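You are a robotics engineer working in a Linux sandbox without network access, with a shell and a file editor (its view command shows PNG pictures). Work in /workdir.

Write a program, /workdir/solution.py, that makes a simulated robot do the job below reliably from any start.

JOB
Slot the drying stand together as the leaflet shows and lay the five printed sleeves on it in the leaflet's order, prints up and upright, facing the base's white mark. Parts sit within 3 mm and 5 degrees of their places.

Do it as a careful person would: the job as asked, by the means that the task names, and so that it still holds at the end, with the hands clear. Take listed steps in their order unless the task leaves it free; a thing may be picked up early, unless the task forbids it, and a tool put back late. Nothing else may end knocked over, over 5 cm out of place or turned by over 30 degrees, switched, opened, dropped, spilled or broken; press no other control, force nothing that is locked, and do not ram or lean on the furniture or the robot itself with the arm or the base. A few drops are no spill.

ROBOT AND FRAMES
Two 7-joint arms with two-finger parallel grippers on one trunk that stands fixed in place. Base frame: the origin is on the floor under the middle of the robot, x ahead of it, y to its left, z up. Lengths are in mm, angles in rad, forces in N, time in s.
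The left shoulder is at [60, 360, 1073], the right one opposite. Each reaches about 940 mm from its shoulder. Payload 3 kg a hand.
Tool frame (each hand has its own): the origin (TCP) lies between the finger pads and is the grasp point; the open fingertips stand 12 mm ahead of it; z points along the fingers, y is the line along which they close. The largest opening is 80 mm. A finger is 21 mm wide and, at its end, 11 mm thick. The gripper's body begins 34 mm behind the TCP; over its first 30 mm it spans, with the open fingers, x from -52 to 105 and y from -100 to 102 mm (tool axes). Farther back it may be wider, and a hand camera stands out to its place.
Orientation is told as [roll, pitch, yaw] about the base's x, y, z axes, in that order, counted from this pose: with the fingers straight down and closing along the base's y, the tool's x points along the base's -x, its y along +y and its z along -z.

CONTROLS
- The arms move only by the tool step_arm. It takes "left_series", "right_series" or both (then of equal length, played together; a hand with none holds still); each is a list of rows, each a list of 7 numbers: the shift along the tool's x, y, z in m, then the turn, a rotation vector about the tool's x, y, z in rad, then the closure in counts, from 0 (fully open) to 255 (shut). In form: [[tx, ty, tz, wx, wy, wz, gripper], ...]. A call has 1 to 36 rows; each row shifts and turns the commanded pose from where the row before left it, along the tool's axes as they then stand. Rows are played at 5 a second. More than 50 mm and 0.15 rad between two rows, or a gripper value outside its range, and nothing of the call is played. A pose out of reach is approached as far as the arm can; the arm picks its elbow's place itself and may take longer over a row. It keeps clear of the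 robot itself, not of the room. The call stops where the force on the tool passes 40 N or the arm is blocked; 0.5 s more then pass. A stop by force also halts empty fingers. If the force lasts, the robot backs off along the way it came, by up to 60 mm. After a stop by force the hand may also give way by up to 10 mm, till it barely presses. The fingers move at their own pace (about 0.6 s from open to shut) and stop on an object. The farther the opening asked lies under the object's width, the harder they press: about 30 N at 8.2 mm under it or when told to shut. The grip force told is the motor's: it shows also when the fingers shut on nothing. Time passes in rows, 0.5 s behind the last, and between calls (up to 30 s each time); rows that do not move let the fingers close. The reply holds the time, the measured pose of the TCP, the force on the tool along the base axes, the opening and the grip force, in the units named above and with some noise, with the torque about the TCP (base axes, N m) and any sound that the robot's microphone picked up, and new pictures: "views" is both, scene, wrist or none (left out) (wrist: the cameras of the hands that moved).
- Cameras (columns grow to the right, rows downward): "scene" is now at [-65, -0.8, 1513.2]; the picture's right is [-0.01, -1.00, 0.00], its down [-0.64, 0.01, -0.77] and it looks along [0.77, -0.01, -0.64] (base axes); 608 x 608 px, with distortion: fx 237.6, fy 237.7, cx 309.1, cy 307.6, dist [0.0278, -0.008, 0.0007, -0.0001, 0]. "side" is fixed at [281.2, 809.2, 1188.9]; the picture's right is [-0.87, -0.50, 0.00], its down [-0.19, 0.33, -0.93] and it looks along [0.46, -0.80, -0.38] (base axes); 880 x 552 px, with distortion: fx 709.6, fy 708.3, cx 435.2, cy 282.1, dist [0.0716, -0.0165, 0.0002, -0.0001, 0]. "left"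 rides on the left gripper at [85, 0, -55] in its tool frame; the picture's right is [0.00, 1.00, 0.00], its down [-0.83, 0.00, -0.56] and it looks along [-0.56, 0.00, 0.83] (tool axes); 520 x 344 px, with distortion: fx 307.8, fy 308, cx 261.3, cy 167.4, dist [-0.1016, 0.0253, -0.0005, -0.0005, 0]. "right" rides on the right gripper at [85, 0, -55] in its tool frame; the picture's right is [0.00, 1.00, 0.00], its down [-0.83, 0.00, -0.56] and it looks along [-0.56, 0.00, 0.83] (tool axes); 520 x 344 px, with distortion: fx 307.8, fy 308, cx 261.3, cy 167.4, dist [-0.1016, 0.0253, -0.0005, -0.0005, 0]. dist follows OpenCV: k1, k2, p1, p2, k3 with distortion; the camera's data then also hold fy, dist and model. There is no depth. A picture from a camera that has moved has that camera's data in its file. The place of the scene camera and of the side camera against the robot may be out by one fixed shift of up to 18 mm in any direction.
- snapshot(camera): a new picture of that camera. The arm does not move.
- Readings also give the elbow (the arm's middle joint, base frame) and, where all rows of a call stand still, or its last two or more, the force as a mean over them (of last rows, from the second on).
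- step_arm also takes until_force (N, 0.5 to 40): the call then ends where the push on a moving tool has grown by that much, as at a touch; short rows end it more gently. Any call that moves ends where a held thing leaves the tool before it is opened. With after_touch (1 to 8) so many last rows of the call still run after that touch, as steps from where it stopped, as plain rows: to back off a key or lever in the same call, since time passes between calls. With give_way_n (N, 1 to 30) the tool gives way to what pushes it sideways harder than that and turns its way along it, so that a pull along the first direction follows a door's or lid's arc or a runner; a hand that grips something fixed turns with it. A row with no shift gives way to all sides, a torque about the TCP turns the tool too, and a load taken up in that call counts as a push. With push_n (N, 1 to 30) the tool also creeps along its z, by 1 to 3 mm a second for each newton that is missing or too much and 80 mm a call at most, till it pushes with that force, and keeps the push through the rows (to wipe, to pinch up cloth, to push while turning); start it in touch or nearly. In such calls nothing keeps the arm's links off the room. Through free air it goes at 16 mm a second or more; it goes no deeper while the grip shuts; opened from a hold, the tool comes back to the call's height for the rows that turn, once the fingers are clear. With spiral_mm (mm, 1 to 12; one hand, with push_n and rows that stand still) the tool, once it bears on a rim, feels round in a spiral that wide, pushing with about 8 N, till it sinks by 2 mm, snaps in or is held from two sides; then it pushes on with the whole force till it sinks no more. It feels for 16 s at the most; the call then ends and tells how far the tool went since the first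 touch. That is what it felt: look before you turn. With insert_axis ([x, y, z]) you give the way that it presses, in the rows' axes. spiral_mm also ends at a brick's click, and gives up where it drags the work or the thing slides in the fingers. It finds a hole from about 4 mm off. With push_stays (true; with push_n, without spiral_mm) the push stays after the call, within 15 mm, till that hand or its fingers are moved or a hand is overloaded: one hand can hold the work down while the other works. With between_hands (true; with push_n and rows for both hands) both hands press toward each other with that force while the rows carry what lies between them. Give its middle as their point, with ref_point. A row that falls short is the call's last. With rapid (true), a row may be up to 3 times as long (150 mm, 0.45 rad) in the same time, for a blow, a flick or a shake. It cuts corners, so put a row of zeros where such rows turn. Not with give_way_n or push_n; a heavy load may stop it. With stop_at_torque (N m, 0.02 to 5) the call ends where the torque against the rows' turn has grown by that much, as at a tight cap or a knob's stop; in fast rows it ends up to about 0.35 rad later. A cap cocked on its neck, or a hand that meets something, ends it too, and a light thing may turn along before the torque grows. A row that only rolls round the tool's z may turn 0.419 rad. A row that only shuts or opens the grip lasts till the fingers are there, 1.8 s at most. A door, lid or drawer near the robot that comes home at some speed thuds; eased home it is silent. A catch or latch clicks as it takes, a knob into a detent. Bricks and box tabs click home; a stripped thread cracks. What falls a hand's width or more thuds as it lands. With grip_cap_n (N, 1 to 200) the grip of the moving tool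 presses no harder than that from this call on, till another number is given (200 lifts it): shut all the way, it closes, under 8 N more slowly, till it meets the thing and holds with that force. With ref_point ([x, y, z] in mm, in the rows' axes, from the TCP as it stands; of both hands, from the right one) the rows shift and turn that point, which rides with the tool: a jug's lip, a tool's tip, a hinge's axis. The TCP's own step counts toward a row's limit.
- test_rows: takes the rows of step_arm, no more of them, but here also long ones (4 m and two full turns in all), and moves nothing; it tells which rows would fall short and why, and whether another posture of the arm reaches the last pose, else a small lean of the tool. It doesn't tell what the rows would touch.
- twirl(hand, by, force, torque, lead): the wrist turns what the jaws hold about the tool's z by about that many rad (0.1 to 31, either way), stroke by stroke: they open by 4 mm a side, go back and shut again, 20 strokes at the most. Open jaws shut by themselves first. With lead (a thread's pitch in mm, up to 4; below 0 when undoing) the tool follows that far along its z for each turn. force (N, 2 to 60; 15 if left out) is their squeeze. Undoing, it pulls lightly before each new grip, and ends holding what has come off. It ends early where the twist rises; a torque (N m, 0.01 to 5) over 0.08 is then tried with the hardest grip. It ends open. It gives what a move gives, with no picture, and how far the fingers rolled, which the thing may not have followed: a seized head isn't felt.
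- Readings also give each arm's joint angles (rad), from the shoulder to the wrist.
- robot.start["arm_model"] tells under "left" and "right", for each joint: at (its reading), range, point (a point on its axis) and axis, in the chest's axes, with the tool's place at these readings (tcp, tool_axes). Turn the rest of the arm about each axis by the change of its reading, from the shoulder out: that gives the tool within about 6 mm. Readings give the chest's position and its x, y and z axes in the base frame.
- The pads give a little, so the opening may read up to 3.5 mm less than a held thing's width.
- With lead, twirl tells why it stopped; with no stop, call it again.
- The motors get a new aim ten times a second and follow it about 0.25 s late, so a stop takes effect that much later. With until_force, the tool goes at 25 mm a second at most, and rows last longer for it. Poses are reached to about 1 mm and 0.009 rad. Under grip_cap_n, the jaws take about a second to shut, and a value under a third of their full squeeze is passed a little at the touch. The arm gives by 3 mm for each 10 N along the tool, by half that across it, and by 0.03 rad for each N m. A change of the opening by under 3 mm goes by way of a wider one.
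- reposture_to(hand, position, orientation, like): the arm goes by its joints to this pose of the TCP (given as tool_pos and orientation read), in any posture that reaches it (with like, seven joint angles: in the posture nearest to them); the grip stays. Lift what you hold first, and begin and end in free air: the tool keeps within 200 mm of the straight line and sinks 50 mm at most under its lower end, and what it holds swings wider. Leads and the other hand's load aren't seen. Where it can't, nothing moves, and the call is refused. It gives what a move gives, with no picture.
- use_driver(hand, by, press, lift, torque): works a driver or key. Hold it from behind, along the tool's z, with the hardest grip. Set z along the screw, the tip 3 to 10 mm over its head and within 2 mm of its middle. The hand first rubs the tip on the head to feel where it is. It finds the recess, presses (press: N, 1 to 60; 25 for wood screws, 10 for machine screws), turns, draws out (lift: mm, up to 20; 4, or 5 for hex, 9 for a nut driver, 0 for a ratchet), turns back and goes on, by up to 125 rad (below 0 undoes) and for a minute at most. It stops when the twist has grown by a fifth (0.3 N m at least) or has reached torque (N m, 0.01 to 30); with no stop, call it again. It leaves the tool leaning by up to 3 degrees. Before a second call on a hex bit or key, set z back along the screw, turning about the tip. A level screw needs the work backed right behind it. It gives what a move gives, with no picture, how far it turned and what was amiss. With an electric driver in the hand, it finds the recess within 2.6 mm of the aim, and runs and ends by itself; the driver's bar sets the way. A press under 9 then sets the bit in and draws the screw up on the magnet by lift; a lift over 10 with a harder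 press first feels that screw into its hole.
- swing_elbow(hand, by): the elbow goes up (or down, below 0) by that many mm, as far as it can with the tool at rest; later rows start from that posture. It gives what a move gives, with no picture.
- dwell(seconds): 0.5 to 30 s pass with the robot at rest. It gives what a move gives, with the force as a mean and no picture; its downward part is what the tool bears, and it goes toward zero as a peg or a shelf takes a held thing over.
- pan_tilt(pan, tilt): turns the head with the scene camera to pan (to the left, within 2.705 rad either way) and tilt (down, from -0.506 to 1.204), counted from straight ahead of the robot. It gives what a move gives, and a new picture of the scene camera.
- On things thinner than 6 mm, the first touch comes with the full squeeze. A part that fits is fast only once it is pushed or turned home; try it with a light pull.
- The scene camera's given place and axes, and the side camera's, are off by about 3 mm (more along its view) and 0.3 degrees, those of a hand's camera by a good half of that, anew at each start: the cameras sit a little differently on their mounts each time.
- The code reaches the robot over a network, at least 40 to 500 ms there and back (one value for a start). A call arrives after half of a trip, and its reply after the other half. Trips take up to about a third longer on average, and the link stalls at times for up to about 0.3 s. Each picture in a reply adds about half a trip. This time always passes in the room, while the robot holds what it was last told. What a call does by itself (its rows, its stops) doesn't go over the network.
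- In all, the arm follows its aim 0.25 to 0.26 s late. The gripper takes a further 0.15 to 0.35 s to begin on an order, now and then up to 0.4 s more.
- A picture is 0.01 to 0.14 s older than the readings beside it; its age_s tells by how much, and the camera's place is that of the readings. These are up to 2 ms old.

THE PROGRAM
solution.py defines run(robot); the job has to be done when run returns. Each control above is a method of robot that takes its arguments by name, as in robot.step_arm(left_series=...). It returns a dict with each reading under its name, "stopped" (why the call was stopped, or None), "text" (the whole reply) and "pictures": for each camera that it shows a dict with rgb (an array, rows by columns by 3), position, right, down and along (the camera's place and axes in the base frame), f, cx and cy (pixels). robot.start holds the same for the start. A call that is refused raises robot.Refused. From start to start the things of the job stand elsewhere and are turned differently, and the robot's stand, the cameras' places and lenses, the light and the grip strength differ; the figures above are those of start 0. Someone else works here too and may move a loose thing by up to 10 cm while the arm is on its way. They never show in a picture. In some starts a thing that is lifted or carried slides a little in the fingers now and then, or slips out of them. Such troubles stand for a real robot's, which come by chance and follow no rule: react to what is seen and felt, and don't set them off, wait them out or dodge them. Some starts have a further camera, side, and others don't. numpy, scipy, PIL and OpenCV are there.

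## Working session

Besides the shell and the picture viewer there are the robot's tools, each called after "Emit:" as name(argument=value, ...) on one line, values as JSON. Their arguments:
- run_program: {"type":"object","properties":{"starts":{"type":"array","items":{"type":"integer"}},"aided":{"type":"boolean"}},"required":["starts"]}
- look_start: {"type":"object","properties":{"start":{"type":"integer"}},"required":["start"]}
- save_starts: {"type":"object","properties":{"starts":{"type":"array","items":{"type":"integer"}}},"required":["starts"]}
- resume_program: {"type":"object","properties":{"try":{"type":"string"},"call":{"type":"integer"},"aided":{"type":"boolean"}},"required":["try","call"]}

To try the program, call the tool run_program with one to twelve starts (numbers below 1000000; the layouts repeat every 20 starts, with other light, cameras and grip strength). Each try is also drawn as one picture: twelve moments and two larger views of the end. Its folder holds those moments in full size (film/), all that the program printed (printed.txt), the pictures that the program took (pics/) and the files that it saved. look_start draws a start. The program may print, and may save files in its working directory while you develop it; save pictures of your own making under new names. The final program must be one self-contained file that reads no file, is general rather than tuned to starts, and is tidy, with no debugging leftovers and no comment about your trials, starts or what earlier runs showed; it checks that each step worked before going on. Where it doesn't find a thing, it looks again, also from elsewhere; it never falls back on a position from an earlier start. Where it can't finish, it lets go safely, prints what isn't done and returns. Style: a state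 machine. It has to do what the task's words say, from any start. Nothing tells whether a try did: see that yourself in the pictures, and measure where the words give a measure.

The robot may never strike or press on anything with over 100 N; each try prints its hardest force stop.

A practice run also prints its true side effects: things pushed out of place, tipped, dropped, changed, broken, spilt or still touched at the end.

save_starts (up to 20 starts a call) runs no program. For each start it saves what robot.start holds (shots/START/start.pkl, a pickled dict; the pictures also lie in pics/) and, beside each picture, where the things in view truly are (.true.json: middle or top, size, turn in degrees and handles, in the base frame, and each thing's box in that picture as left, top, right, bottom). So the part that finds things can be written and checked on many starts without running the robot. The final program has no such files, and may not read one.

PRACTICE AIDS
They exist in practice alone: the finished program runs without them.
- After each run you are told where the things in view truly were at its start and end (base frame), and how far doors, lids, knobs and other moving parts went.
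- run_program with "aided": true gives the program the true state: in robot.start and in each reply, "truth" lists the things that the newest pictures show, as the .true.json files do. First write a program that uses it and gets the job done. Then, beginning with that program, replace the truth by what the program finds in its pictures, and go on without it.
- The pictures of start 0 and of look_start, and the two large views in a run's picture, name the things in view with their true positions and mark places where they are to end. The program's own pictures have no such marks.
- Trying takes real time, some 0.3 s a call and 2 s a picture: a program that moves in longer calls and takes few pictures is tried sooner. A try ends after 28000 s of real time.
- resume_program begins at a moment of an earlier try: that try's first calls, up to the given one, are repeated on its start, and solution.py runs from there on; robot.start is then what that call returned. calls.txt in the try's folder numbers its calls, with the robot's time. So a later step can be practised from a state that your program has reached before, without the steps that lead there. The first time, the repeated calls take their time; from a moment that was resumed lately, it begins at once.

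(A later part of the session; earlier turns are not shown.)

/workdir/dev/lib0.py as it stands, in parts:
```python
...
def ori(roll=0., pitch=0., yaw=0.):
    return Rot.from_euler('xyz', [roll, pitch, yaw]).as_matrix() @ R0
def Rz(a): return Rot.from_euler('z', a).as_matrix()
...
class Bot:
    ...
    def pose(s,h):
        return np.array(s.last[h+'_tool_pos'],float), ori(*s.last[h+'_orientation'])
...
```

Emit:
run_program(starts=[14], aided=true)

```text
start 14: the program ran to its end; ended at 54 s after 35 calls; force stops 0; side effects: none; picture: runs/004_start14/film.png
truly, at the start (base frame, mm): stand base middle [517.0, -2.0, 753.0], turned -93.0 degrees; cross bearer middle [512.0, 274.0, 772.0], turned 0.0 degrees; cross bearer middle [512.0, 238.0, 772.0], turned 0.0 degrees; cross bearer middle [512.0, 202.0, 772.0], turned 0.0 degrees; toothed rail middle [512.0, 346.0, 776.0], turned 0.0 degrees; side guard middle [512.0, 418.0, 776.0], turned 0.0 degrees; toothed rail middle [512.0, 310.0, 776.0], turned 0.0 degrees; side guard middle [512.0, 382.0, 776.0], turned 0.0 degrees; orange printed sleeve middle [567.0, -340.0, 759.0], turned -93.0 degrees; green printed sleeve middle [363.0, -330.0, 759.0], turned -93.0 degrees; purple printed sleeve middle [635.0, -343.0, 759.0], turned -93.0 degrees; red printed sleeve middle [499.0, -337.0, 759.0], turned -93.0 degrees; blue printed sleeve middle [431.0, -333.0, 759.0], turned -93.0 degrees; sleeve board middle [499.0, -337.0, 749.0], turned -93.0 degrees; leaflet middle [841.0, -9.0, 873.0], turned -88.0 degrees; slat board middle [512.0, 310.0, 749.0], turned -90.0 degrees
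truly, at the end (base frame, mm): stand base middle [517.0, -2.0, 753.0], turned -93.0 degrees; cross bearer middle [512.0, 274.0, 772.0], turned 0.0 degrees; cross bearer middle [512.0, 238.0, 772.0], turned 0.0 degrees; cross bearer middle [512.0, 202.0, 772.0], turned 0.0 degrees; toothed rail middle [512.0, 346.0, 776.0], turned 0.0 degrees; side guard middle [512.0, 418.0, 776.0], turned 0.0 degrees; toothed rail middle [512.0, 310.0, 776.0], turned 0.0 degrees; side guard middle [512.0, 382.0, 776.0], turned 0.0 degrees; orange printed sleeve middle [567.0, -340.0, 759.0], turned -93.0 degrees; green printed sleeve middle [363.0, -330.0, 759.0], turned -93.0 degrees; purple printed sleeve middle [635.0, -343.0, 759.0], turned -93.0 degrees; red printed sleeve middle [499.0, -337.0, 759.0], turned -93.0 degrees; blue printed sleeve middle [431.0, -333.0, 759.0], turned -93.0 degrees; sleeve board middle [499.0, -337.0, 749.0], turned -93.0 degrees; slat board middle [512.0, 310.0, 749.0], turned -90.0 degrees; red ink pot middle [922.0, -530.0, 784.0], turned -108.0 degrees

chest position: [0.1, 0.4, 1072.9]
chest axes: [[1.0, 0.0, -0.0001], [0.0, 1.0, -0.0002], [0.0001, 0.0002, 1.0]]
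head pan, tilt: [-0.03, 0.909]
dict_keys(['stopped', 'text', 't', 'left_tool_pos', 'left_orientation', 'left_force', 'left_torque', 'left_opening', 'left_gripper_force', 'left_joint angles', 'left_elbow', 'right_tool_pos', 'right_orientation', 'right_force', 'right_torque', 'right_opening', 'right_gripper_force', 'right_joint angles', 'right_elbow', "left joints allow a turn about the tool's z of", 'chest position', 'chest axes', 'head pan, tilt', 'truth', 'pictures'])
move left [ 772.8  101.  1005.3] err [-3.1 -0.7  0.7] [0.    0.005 0.   ] F [0.2, -0.6, 1.1] open 79.9 t 6.5
move left [ 772.8   -9.  1005.3] err [-0.5  1.9 -2.1] [ 0.0018 -0.002   0.0039] F [0.5, -0.2, 0.0] open 79.9 t 8.8
move left [ 772.8 -119.  1005.3] err [ 0.5 -1.6  3.2] [ 0.    -0.002  0.003] F [0.7, 0.3, 1.6] open 79.9 t 11.1
move left [ 745.8 -119.   933.9] err [-0.8 -0.3 -0.1] [-0.0048  0.     -0.0035] F [-0.5, -0.7, -0.4] open 79.9 t 13.2
move left [745.8  -9.  933.9] err [ 0.8  0.3 -0.4] [ 0.0019 -0.004   0.0026] F [0.1, -0.3, -0.3] open 79.9 t 15.6
move left [745.8 101.  933.9] err [ 0.9  0.4 -1.4] [ 0.001   0.002  -0.0087] F [0.6, 0.4, -0.4] open 79.9 t 17.8
move left [ 500  150 1050] err [-0.9  0.   0.9] [-0.002 -0.004  0.009] F [0.8, 0.5, 0.4] open 79.9 t 20.9
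move left [ 556.2   -2.  1003.7] err [ 1.4 -0.9 -0.2] [-0.0016  0.006  -0.0099] F [1.1, -0.1, -1.3] open 79.9 t 23.2
move left [414.9  -2.  844.2] err [-0.3  0.5  3.6] [0.003 0.    0.009] F [0.6, 1.0, 0.0] open 79.9 t 26.2
move left [511.9  -2.  844.2] err [ 0.  -1.6 -2.6] [ 0.004  0.003 -0.003] F [-1.0, 0.0, 0.1] open 79.9 t 28.4
move left [ 500  150 1050] err [-2.9 -0.6 -0.4] [-0.003 -0.005 -0.004] F [-0.3, 0.3, 0.8] open 79.9 t 31.5
move left [ 551.2  310.  1026.7] err [-0.2  2.6 -1.4] [-0.0058 -0.001   0.0019] F [0.7, -1.2, 1.0] open 79.9 t 33.7
move left [511.9 166.  982.9] err [ 2.4 -2.4 -0.8] [0.004 0.008 0.004] F [0.6, 0.0, -0.6] open 79.9 t 38.2
move left [511.9 414.  982.9] err [   1.3 -152.8    0.5] [-0.     -0.     -1.9432] F [0.0, 0.3, 0.1] open 79.9 t 44.8
move right [ 538.2 -337.  1046.7] err [ 2.3 -0.8 -1.7] [0.0041 0.001  0.0022] F [-0.1, 0.0, -0.2] open 79.9 t 47.6
move right [ 430.3 -337.   892.6] err [-1.3 -1.2  0.6] [-0.0067 -0.001   0.0001] F [0.5, 0.1, 0.3] open 79.9 t 50.2
move right [ 600.3 -337.   892.6] err [-0.4  0.3 -0.4] [0.0019 0.002  0.0014] F [0.7, 0.1, 0.1] open 79.9 t 52.8
```

```bash
cd /workdir; ls runs/004_start14 runs/004_start14/pics; cat runs/004_start14/calls.txt | head -20; head -40 runs/004_start14/printed.txt; cat > dev/mont.py <<'E'
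import sys
from PIL import Image, ImageDraw
out,cols,scale=sys.argv[1],int(sys.argv[2]),float(sys.argv[3]); fs=sys.argv[4:]
ims=[]
for f in fs:
    im=Image.open(f).convert('RGB')
    if ('left' in f or 'right' in f) and '/pics/' in f: im=im.rotate(180)
    im=im.resize((int(im.width*scale),int(im.height*scale)),Image.LANCZOS); ImageDraw.Draw(im).text((3,3),f[-24:],fill=(255,255,0)); ims.append(im)
w=max(i.width for i in ims);h=max(i.height for i in ims)
M=Image.new('RGB',(w*cols,h*((len(ims)+cols-1)//cols)))
for i,im in enumerate(ims): M.paste(im,((i%cols)*w,(i//cols)*h))
M.save(out)
E
ls runs/004_start14/pics/*left.png | sed -n 2,7p | xargs python3 dev/mont.py dev/m.png 2 1.7
```

```text
runs/004_start14:
calls.txt
film
film.png
pics
printed.txt
solution.py

runs/004_start14/pics:
000_left.json
000_left.png
000_right.json
000_right.png
000_scene.json
000_scene.png
000_side.json
000_side.png
003_left.json
003_left.png
006_left.json
006_left.png
008_left.json
008_left.png
010_left.json
010_left.png
013_left.json
013_left.png
015_left.json
015_left.png
017_left.json
017_left.png
021_left.json
021_left.png
024_left.json
024_left.png
026_left.json
026_left.png
030_left.json
030_left.png
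033_left.json
033_left.png
036_left.json
036_left.png
038_right.json
038_right.png
041_right.json
041_right.png
043_right.json
043_right.png
1 1.9 s step_arm
2 3.8 s step_arm
3 4.3 s snapshot
4 6.5 s step_arm
5 7.0 s snapshot
6 8.8 s step_arm
7 9.3 s snapshot
8 11.1 s step_arm
9 11.5 s snapshot
10 13.2 s step_arm
11 13.7 s snapshot
12 15.6 s step_arm
13 16.1 s snapshot
14 17.8 s step_arm
15 18.3 s snapshot
16 20.9 s step_arm
17 23.2 s step_arm
18 23.8 s snapshot
19 26.2 s step_arm
20 26.6 s snapshot
move right [ 450 -350 1050] err [-0.8 -0.2  0.2] [ 0.003 -0.002  0.002] F [0.0, 0.6, 0.5] open 79.9 t 1.9
move left [ 626.5   -9.  1025.1] err [ 1.5  0.1 -0.8] [ 0.0009 -0.002  -0.0036] F [0.2, 1.0, 0.2] open 79.9 t 3.8
t: 3.8
left_tool_pos: [628.0, -8.9, 1024.3]
left_orientation: [0.001, -0.452, -0.004]
left_force: [0.2, 1.0, 0.2]
left_torque: [-0.04, 0.01, -0.03]
left_opening: 79.9
left_gripper_force: 0.1
left_joint angles: [0.527, 0.284, 0.084, 1.929, -0.496, 0.606, 0.963]
left_elbow: [203.2, 271.8, 1352.3]
right_tool_pos: [449.6, -349.5, 1050.6]
right_orientation: [0.0, 0.0, 0.0]
right_force: [0.4, 0.1, -0.2]
right_torque: [-0.04, -0.03, 0.02]
right_opening: 79.9
right_gripper_force: 0.0
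right_joint angles: [0.049, -0.463, -0.023, 2.595, -0.012, 1.009, 0.035]
right_elbow: [-7.6, -364.6, 1393.7]
left joints allow a turn about the tool's z of: [4.887, -1.222]
chest position: [0.1, 0.4, 1072.9]
chest axes: [[1.0, 0.0, -0.0001], [0.0, 1.0, -0.0002], [0.0001, 0.0002, 1.0]]
head pan, tilt: [-0.03, 0.909]
dict_keys(['stopped', 'text', 't', 'left_tool_pos', 'left_orientation', 'left_force', 'left_torque', 'left_opening', 'left_gripper_force', 'left_joint angles', 'left_elbow', 'right_tool_pos', 'right_orientation', 'right_force', 'right_torque', 'right_opening', 'right_gripper_force', 'right_joint angles', 'right_elbow', "left joints allow a turn about the tool's z of", 'chest position', 'chest axes', 'head pan, tilt', 'truth', 'pictures'])
move left [ 772.8  101.  1005.3] err [-3.1 -0.7  0.7] [0.    0.005 0.   ] F [0.2, -0.6, 1.1] open 79.9 t 6.5
move left [ 772.8   -9.  1005.3] err [-0.5  1.9 -2.1] [ 0.0018 -0.002   0.0039] F [0.5, -0.2, 0.0] open 79.9 t 8.8
move left [ 772.8 -119.  1005.3] err [ 0.5 -1.6  3.2] [ 0.    -0.002  0.003] F [0.7, 0.3, 1.6] open 79.9 t 11.1
move left [ 745.8 -119.   933.9] err [-0.8 -0.3 -0.1] [-0.0048  0.     -0.0035] F [-0.5, -0.7, -0.4] open 79.9 t 13.2
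move left [745.8  -9.  933.9] err [ 0.8  0.3 -0.4] [ 0.0019 -0.004   0.0026] F [0.1, -0.3, -0.3] open 79.9 t 15.6
move left [745.8 101.  933.9] err [ 0.9  0.4 -1.4] [ 0.001   0.002  -0.0087] F [0.6, 0.4, -0.4] open 79.9 t 17.8
move left [ 500  150 1050] err [-0.9  0.   0.9] [-0.002 -0.004  0.009] F [0.8, 0.5, 0.4] open 79.9 t 20.9
move left [ 556.2   -2.  1003.7] err [ 1.4 -0.9 -0.2] [-0.0016  0.006  -0.0099] F [1.1, -0.1, -1.3] open 79.9 t 23.2
move left [414.9  -2.  844.2] err [-0.3  0.5  3.6] [0.003 0.    0.009] F [0.6, 1.0, 0.0] open 79.9 t 26.2
move left [511.9  -2.  844.2] err [ 0.  -1.6 -2.6] [ 0.004  0.003 -0.003] F [-1.0, 0.0, 0.1] open 79.9 t 28.4
move left [ 500  150 1050] err [-2.9 -0.6 -0.4] [-0.003 -0.005 -0.004] F [-0.3, 0.3, 0.8] open 79.9 t 31.5
move left [ 551.2  310.  1026.7] err [-0.2  2.6 -1.4] [-0.0058 -0.001   0.0019] F [0.7, -1.2, 1.0] open 79.9 t 33.7
move left [511.9 166.  982.9] err [ 2.4 -2.4 -0.8] [0.004 0.008 0.004] F [0.6, 0.0, -0.6] open 79.9 t 38.2
move left [511.9 414.  982.9] err [   1.3 -152.8    0.5] [-0.     -0.     -1.9432] F [0.0, 0.3, 0.1] open 79.9 t 44.8
move right [ 538.2 -337.  1046.7] err [ 2.3 -0.8 -1.7] [0.0041 0.001  0.0022] F [-0.1, 0.0, -0.2] open 79.9 t 47.6
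move right [ 430.3 -337.   892.6] err [-1.3 -1.2  0.6] [-0.0067 -0.001   0.0001] F [0.5, 0.1, 0.3] open 79.9 t 50.2
```

View /workdir/dev/m.png

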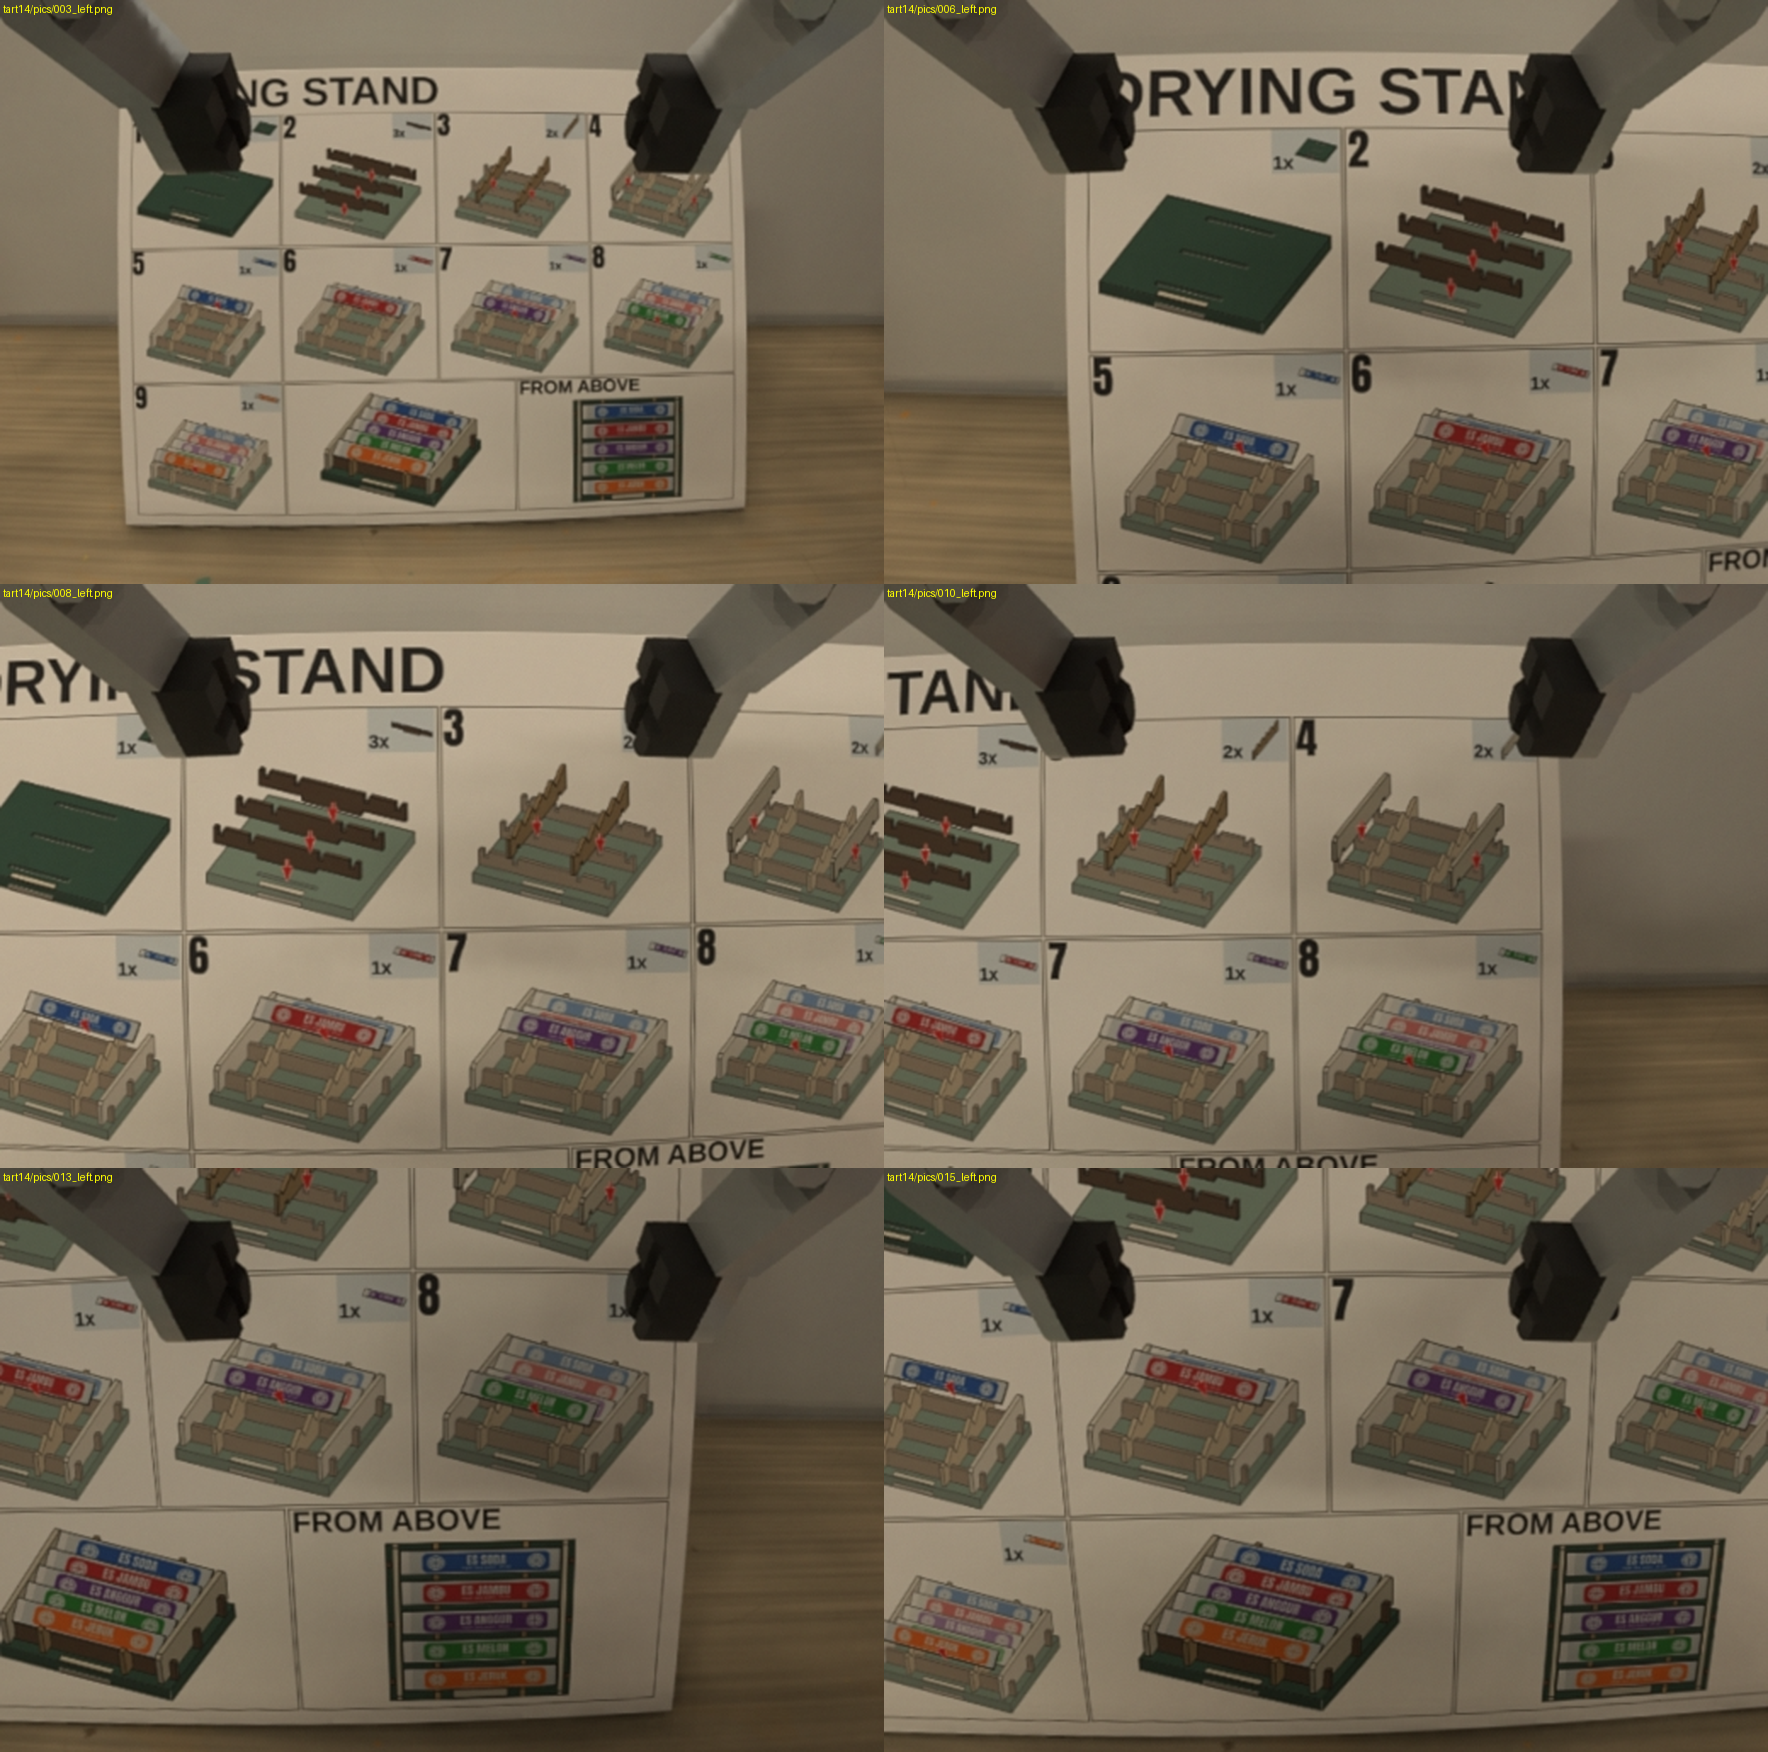

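```bash
cd /workdir; cd runs/004_start14/pics; python3 ../../../dev/mont.py ../../../dev/m.png 2 1.7 $PWD/021_left.png $PWD/024_left.png $PWD/026_left.png $PWD/030_left.png $PWD/033_left.png $PWD/036_left.png;  python3 ../../../dev/mont.py ../../../dev/m2.png 2 1.7 $PWD/0{38,41,43}_right.png
```

```text
(no output)
```

View /workdir/dev/m.png

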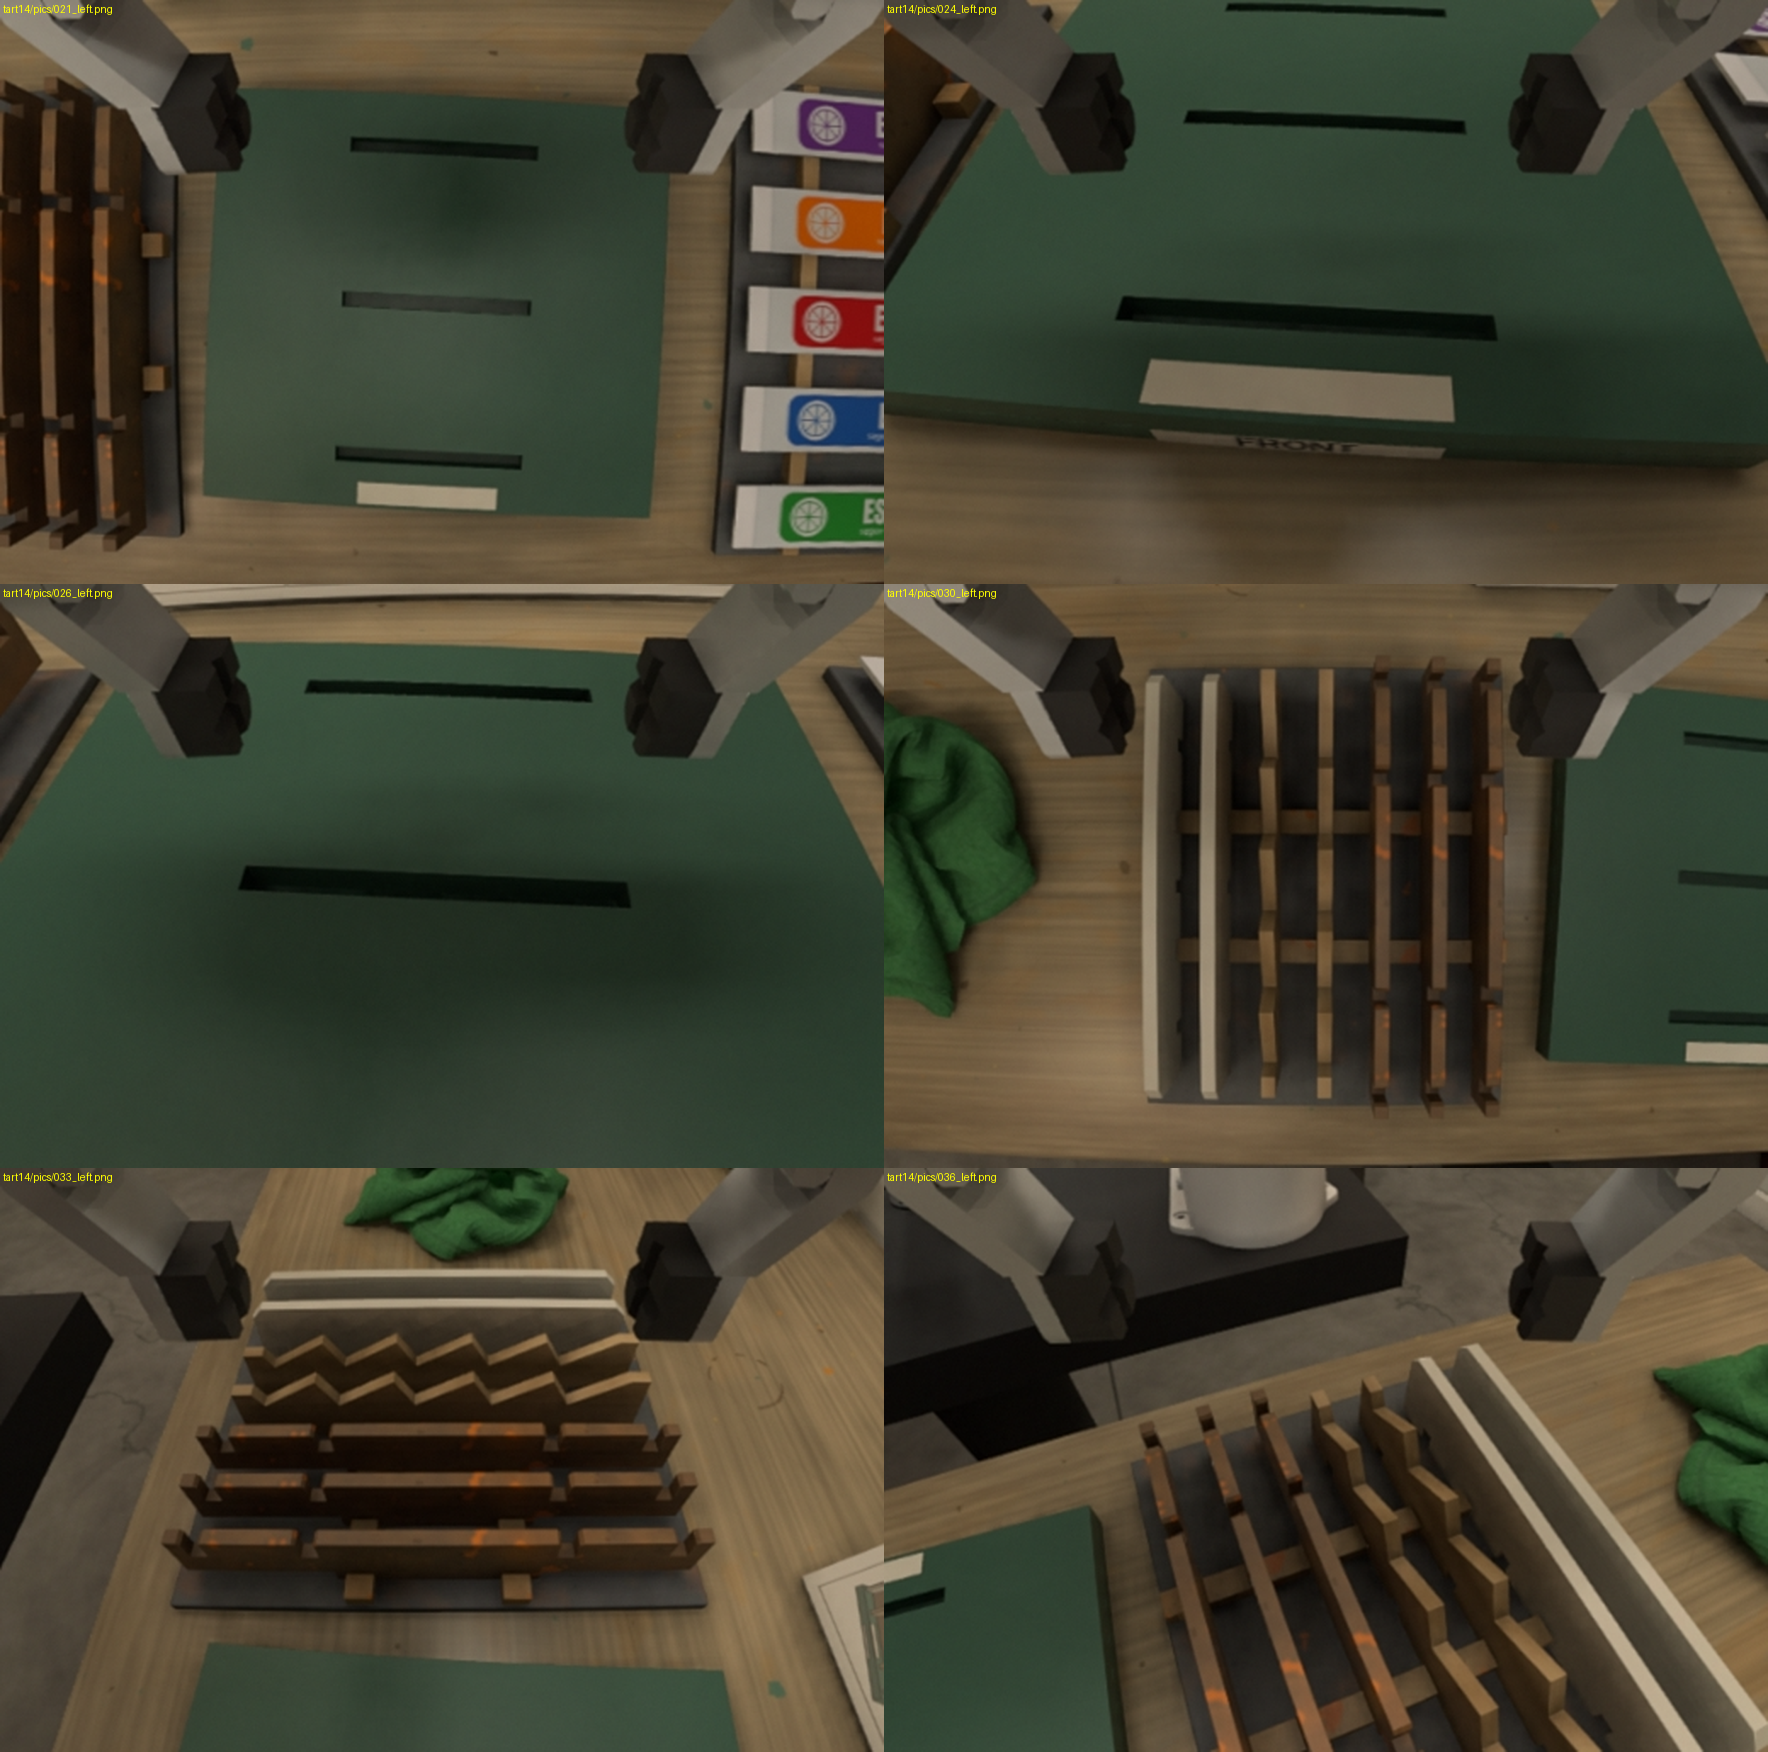

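View /workdir/dev/m2.png

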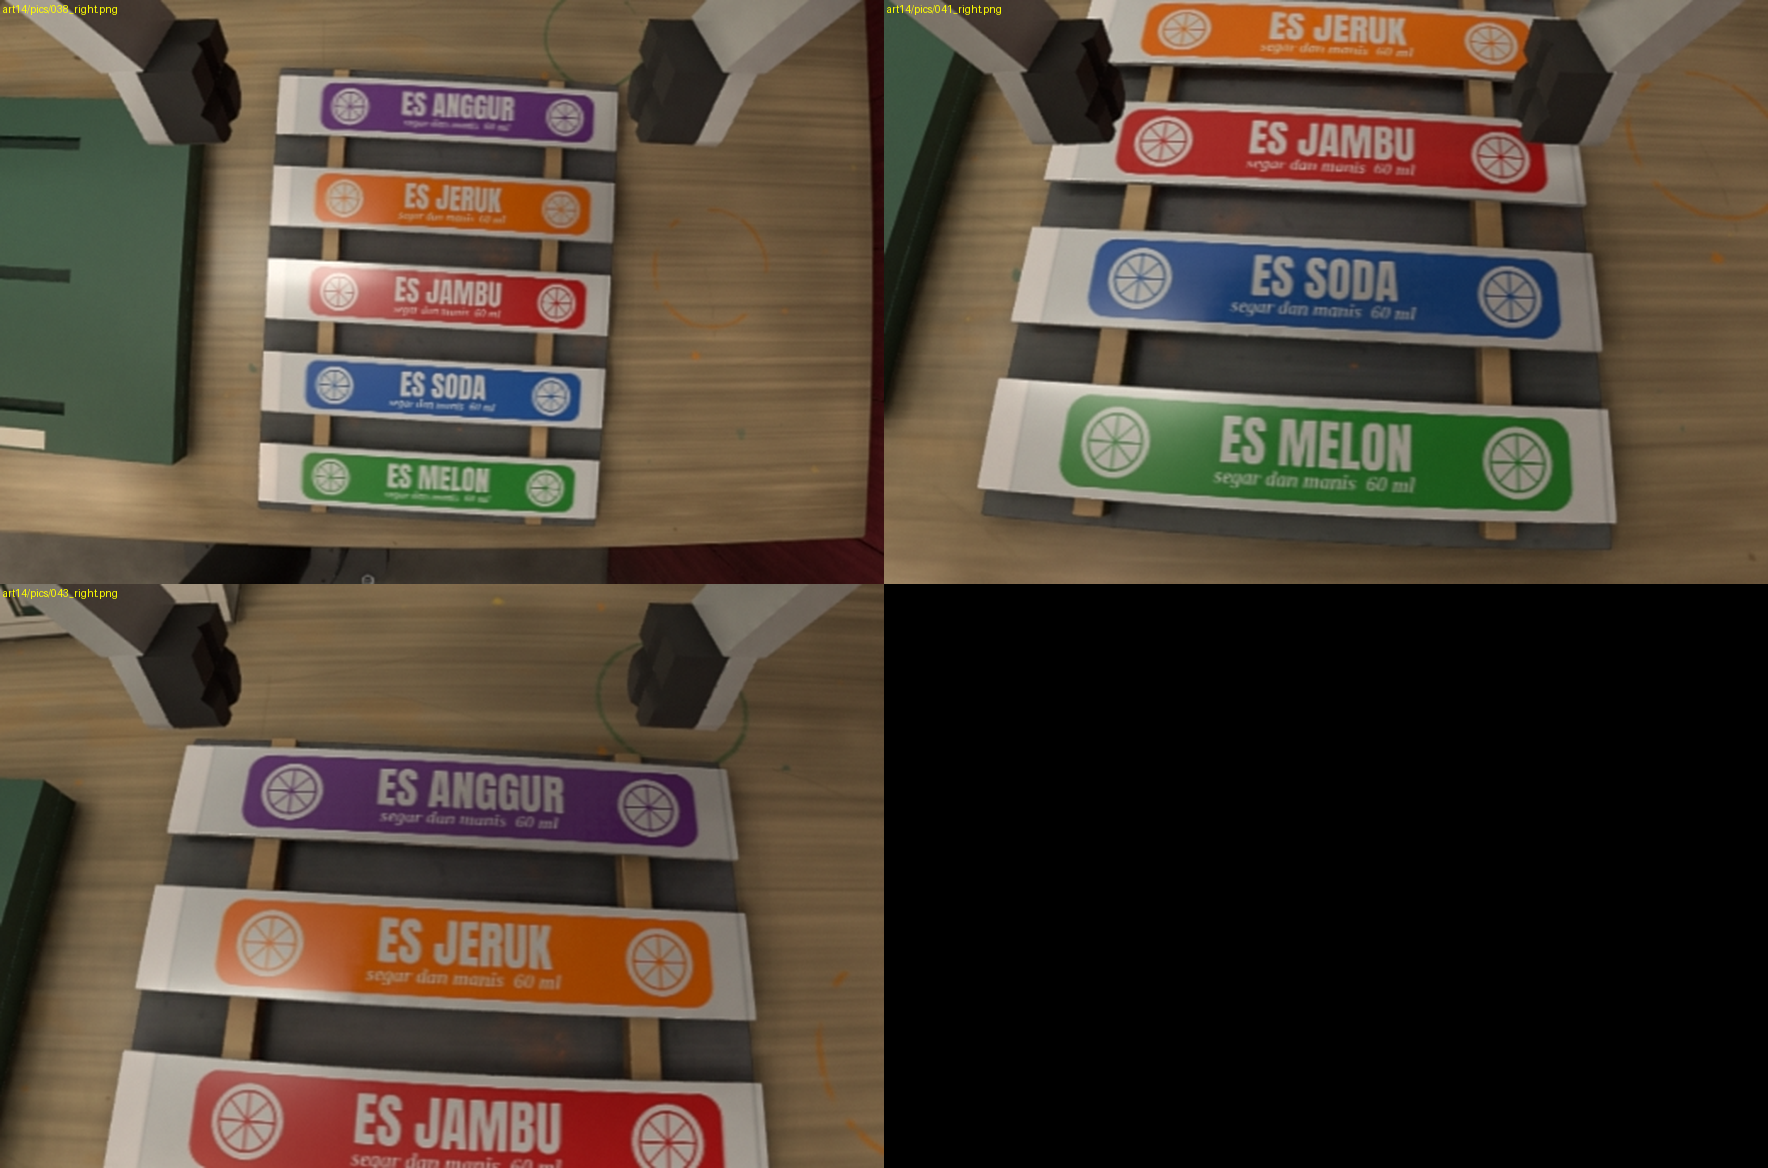

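```bash
cd /workdir; cat dev/lib0.py > solution.py; cat >> solution.py <<'E'
def run(robot):
    b=Bot(robot)
    h='left'
    pc,Rc=b.pose(h)
    def rep(tag):
        q,Q=b.pose(h); print(tag,'meas-cmd',np.round(q-pc,1),np.round(Rot.from_matrix(Q@Rc.T).as_rotvec(),4),b.last['t'],b.last['left_force'])
    def go(p,R,n,still=0):
        nonlocal pc,Rc
        rv=Rot.from_matrix(Rc.T@R).as_rotvec(); out=[];Rp=Rc
        for i in range(n):
            d=Rp.T@(np.array(p)-pc)/n/1000; out.append([*map(float,d),*map(float,rv/n),0]); Rp=Rp@Rot.from_rotvec(rv/n).as_matrix()
        out+=[[0]*7]*still
        b.last=robot.step_arm(left_series=out,views='none'); pc=np.array(p,float);Rc=R
    rng=np.random.default_rng(0)
    for k in range(4):
        p=np.array([500,150,950])+rng.uniform(-80,80,3); R=ori(0,0,rng.uniform(-.6,.6))
        go(p,R,12); rep('move')
        b.last=robot.dwell(seconds=1); rep(' dwell')
        b.last=robot.dwell(seconds=1); rep(' dwell')
        go(p,R,1,2); rep(' zero')
        go(p,R,1,2); rep(' zero')
        for j in range(4):
            go(pc+[0.3,0,0],R,1,2); rep(' +x')
        for j in range(4):
            go(pc+[0,0.3,0],Rz(0.002)@Rc,1,2); rep(' +y+yaw')
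        for j in range(2):
            go(pc+[0,0,-10],Rc,4,2); rep(' -z')
E
```

```text
(no output)
```

Emit:
run_program(starts=[14])

```text
start 14: the program ran to its end; ended at 111 s after 60 calls; force stops 0; side effects: none; picture: runs/005_start14/film.png
truly, at the start (base frame, mm): stand base middle [517.0, -2.0, 753.0], turned -93.0 degrees; cross bearer middle [512.0, 274.0, 772.0], turned 0.0 degrees; cross bearer middle [512.0, 238.0, 772.0], turned 0.0 degrees; cross bearer middle [512.0, 202.0, 772.0], turned 0.0 degrees; toothed rail middle [512.0, 346.0, 776.0], turned 0.0 degrees; side guard middle [512.0, 418.0, 776.0], turned 0.0 degrees; toothed rail middle [512.0, 310.0, 776.0], turned 0.0 degrees; side guard middle [512.0, 382.0, 776.0], turned 0.0 degrees; orange printed sleeve middle [567.0, -340.0, 759.0], turned -93.0 degrees; green printed sleeve middle [363.0, -330.0, 759.0], turned -93.0 degrees; purple printed sleeve middle [635.0, -343.0, 759.0], turned -93.0 degrees; red printed sleeve middle [499.0, -337.0, 759.0], turned -93.0 degrees; blue printed sleeve middle [431.0, -333.0, 759.0], turned -93.0 degrees; sleeve board middle [499.0, -337.0, 749.0], turned -93.0 degrees; leaflet middle [841.0, -9.0, 873.0], turned -88.0 degrees; slat board middle [512.0, 310.0, 749.0], turned -90.0 degrees
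truly, at the end (base frame, mm): stand base middle [517.0, -2.0, 753.0], turned -93.0 degrees; cross bearer middle [512.0, 274.0, 772.0], turned 0.0 degrees; cross bearer middle [512.0, 238.0, 772.0], turned 0.0 degrees; cross bearer middle [512.0, 202.0, 772.0], turned 0.0 degrees; toothed rail middle [512.0, 346.0, 776.0], turned 0.0 degrees; side guard middle [512.0, 418.0, 776.0], turned 0.0 degrees; toothed rail middle [512.0, 310.0, 776.0], turned 0.0 degrees; side guard middle [512.0, 382.0, 776.0], turned 0.0 degrees; orange printed sleeve middle [567.0, -340.0, 759.0], turned -93.0 degrees; green printed sleeve middle [363.0, -330.0, 759.0], turned -93.0 degrees; purple printed sleeve middle [635.0, -343.0, 759.0], turned -93.0 degrees; red printed sleeve middle [499.0, -337.0, 759.0], turned -93.0 degrees; blue printed sleeve middle [431.0, -333.0, 759.0], turned -93.0 degrees; leaflet middle [841.0, -9.0, 873.0], turned -88.0 degrees; sleeve board middle [499.0, -337.0, 749.0], turned -93.0 degrees; slat board middle [512.0, 310.0, 749.0], turned -90.0 degrees
0.0025  0.0016] 50.8 [-0.4, -0.1, -0.3]
 -z meas-cmd [ 0.3 -0.4  0.2] [-0.0014 -0.0025  0.0016] 53.0 [0.4, 0.6, 0.4]
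 -z meas-cmd [ 0.3  0.4 -0.1] [-0.0014 -0.0025  0.0016] 55.1 [0.5, -0.2, 0.9]
move meas-cmd [ 0.3 -0.4  1.2] [0.0022 0.0033 0.0017] 58.7 [0.3, 0.5, 0.2]
 dwell meas-cmd [ 0.3 -0.3  1. ] [0.0022 0.0033 0.0037] 60.6 [0.3, 1.0, -1.2]
 dwell meas-cmd [ 0.3 -0.3  1. ] [0.0022 0.0033 0.0037] 62.7 [0.4, -0.3, 0.1]
 zero meas-cmd [ 0.3 -0.3  1. ] [0.0022 0.0033 0.0037] 64.2 [0.1, 0.4, 0.1]
 zero meas-cmd [ 0.3 -0.3  1. ] [0.0022 0.0033 0.0037] 65.8 [0.0, 0.5, -0.5]
 +x meas-cmd [ 0.  -0.3  1. ] [0.0022 0.0033 0.0037] 67.4 [-0.6, 0.1, 0.9]
 +x meas-cmd [-0.3 -0.3  1. ] [0.0022 0.0033 0.0037] 69.0 [-0.7, -0.4, -0.2]
 +x meas-cmd [-0.6  0.6  1.1] [0.0022 0.0033 0.0037] 70.5 [0.0, 0.2, -0.3]
 +x meas-cmd [0.  0.7 1. ] [0.0022 0.0033 0.0037] 72.1 [-0.2, 0.3, -0.3]
 +y+yaw meas-cmd [0.  0.3 1. ] [0.0022 0.0033 0.0017] 73.7 [0.8, -0.9, -1.1]
 +y+yaw meas-cmd [ 0. -0.  1.] [ 0.0022  0.0033 -0.0003] 75.2 [-0.9, -0.9, -0.7]
 +y+yaw meas-cmd [ 0.  -0.3  1. ] [ 0.0022  0.0033 -0.0023] 76.8 [-0.3, 0.1, 0.3]
 +y+yaw meas-cmd [ 0.  -0.2  1.1] [0.0022 0.0033 0.0047] 78.3 [0.2, 0.5, 0.7]
 -z meas-cmd [-0.9 -0.2  0.4] [0.0022 0.0033 0.0047] 80.5 [-0.4, 0.5, -0.3]
 -z meas-cmd [0.1 0.7 0.4] [0.0022 0.0033 0.0047] 82.7 [-0.1, -0.6, -0.1]
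move meas-cmd [ 0.4 -0.1  0.5] [0.0019 0.0046 0.0032] 86.0 [-0.1, -0.4, 0.2]
 dwell meas-cmd [0.3 0.  0.5] [0.0019 0.0046 0.0012] 88.0 [0.2, -0.6, 0.3]
 dwell meas-cmd [0.3 0.  0.5] [0.0019 0.0046 0.0012] 90.1 [-0.5, 0.0, 0.0]
 zero meas-cmd [0.3 0.  0.5] [0.0019 0.0046 0.0012] 91.8 [0.4, -0.5, 0.3]
 zero meas-cmd [0.3 0.  0.5] [0.0019 0.0046 0.0012] 93.3 [-0.1, 0.7, 0.1]
 +x meas-cmd [0.  0.  0.5] [0.0019 0.0046 0.0012] 95.0 [0.9, 0.2, -0.1]
 +x meas-cmd [-0.3  0.   0.5] [0.0019 0.0046 0.0012] 96.7 [-1.1, -0.1, 0.8]
 +x meas-cmd [-0.6  0.   0.5] [0.0019 0.0046 0.0012] 98.3 [-0.2, -0.1, 0.6]
 +x meas-cmd [0.3 0.1 0.5] [0.0019 0.0046 0.0012] 99.8 [-0.3, -0.1, -0.7]
 +y+yaw meas-cmd [ 0.3 -0.3  0.6] [ 0.0019  0.0046 -0.0008] 101.5 [-0.3, 0.1, -0.7]
 +y+yaw meas-cmd [-0.4 -0.3  0.4] [ 0.0019  0.0046 -0.0028] 103.0 [0.6, 0.4, -0.4]
 +y+yaw meas-cmd [-0.4 -0.5  0.4] [ 0.0019  0.0046 -0.0048] 104.7 [-0.1, -0.4, -0.6]
 +y+yaw meas-cmd [-0.5  0.2  0.4] [0.0019 0.0046 0.0022] 106.2 [0.5, -0.8, 0.0]
 -z meas-cmd [0.3 0.1 0.9] [0.0019 0.0046 0.0022] 108.5 [-0.3, -0.7, 0.9]
 -z meas-cmd [0.6 0.1 0.4] [0.0019 0.0046 0.0022] 110.6 [0.3, -0.4, -0.2]
```

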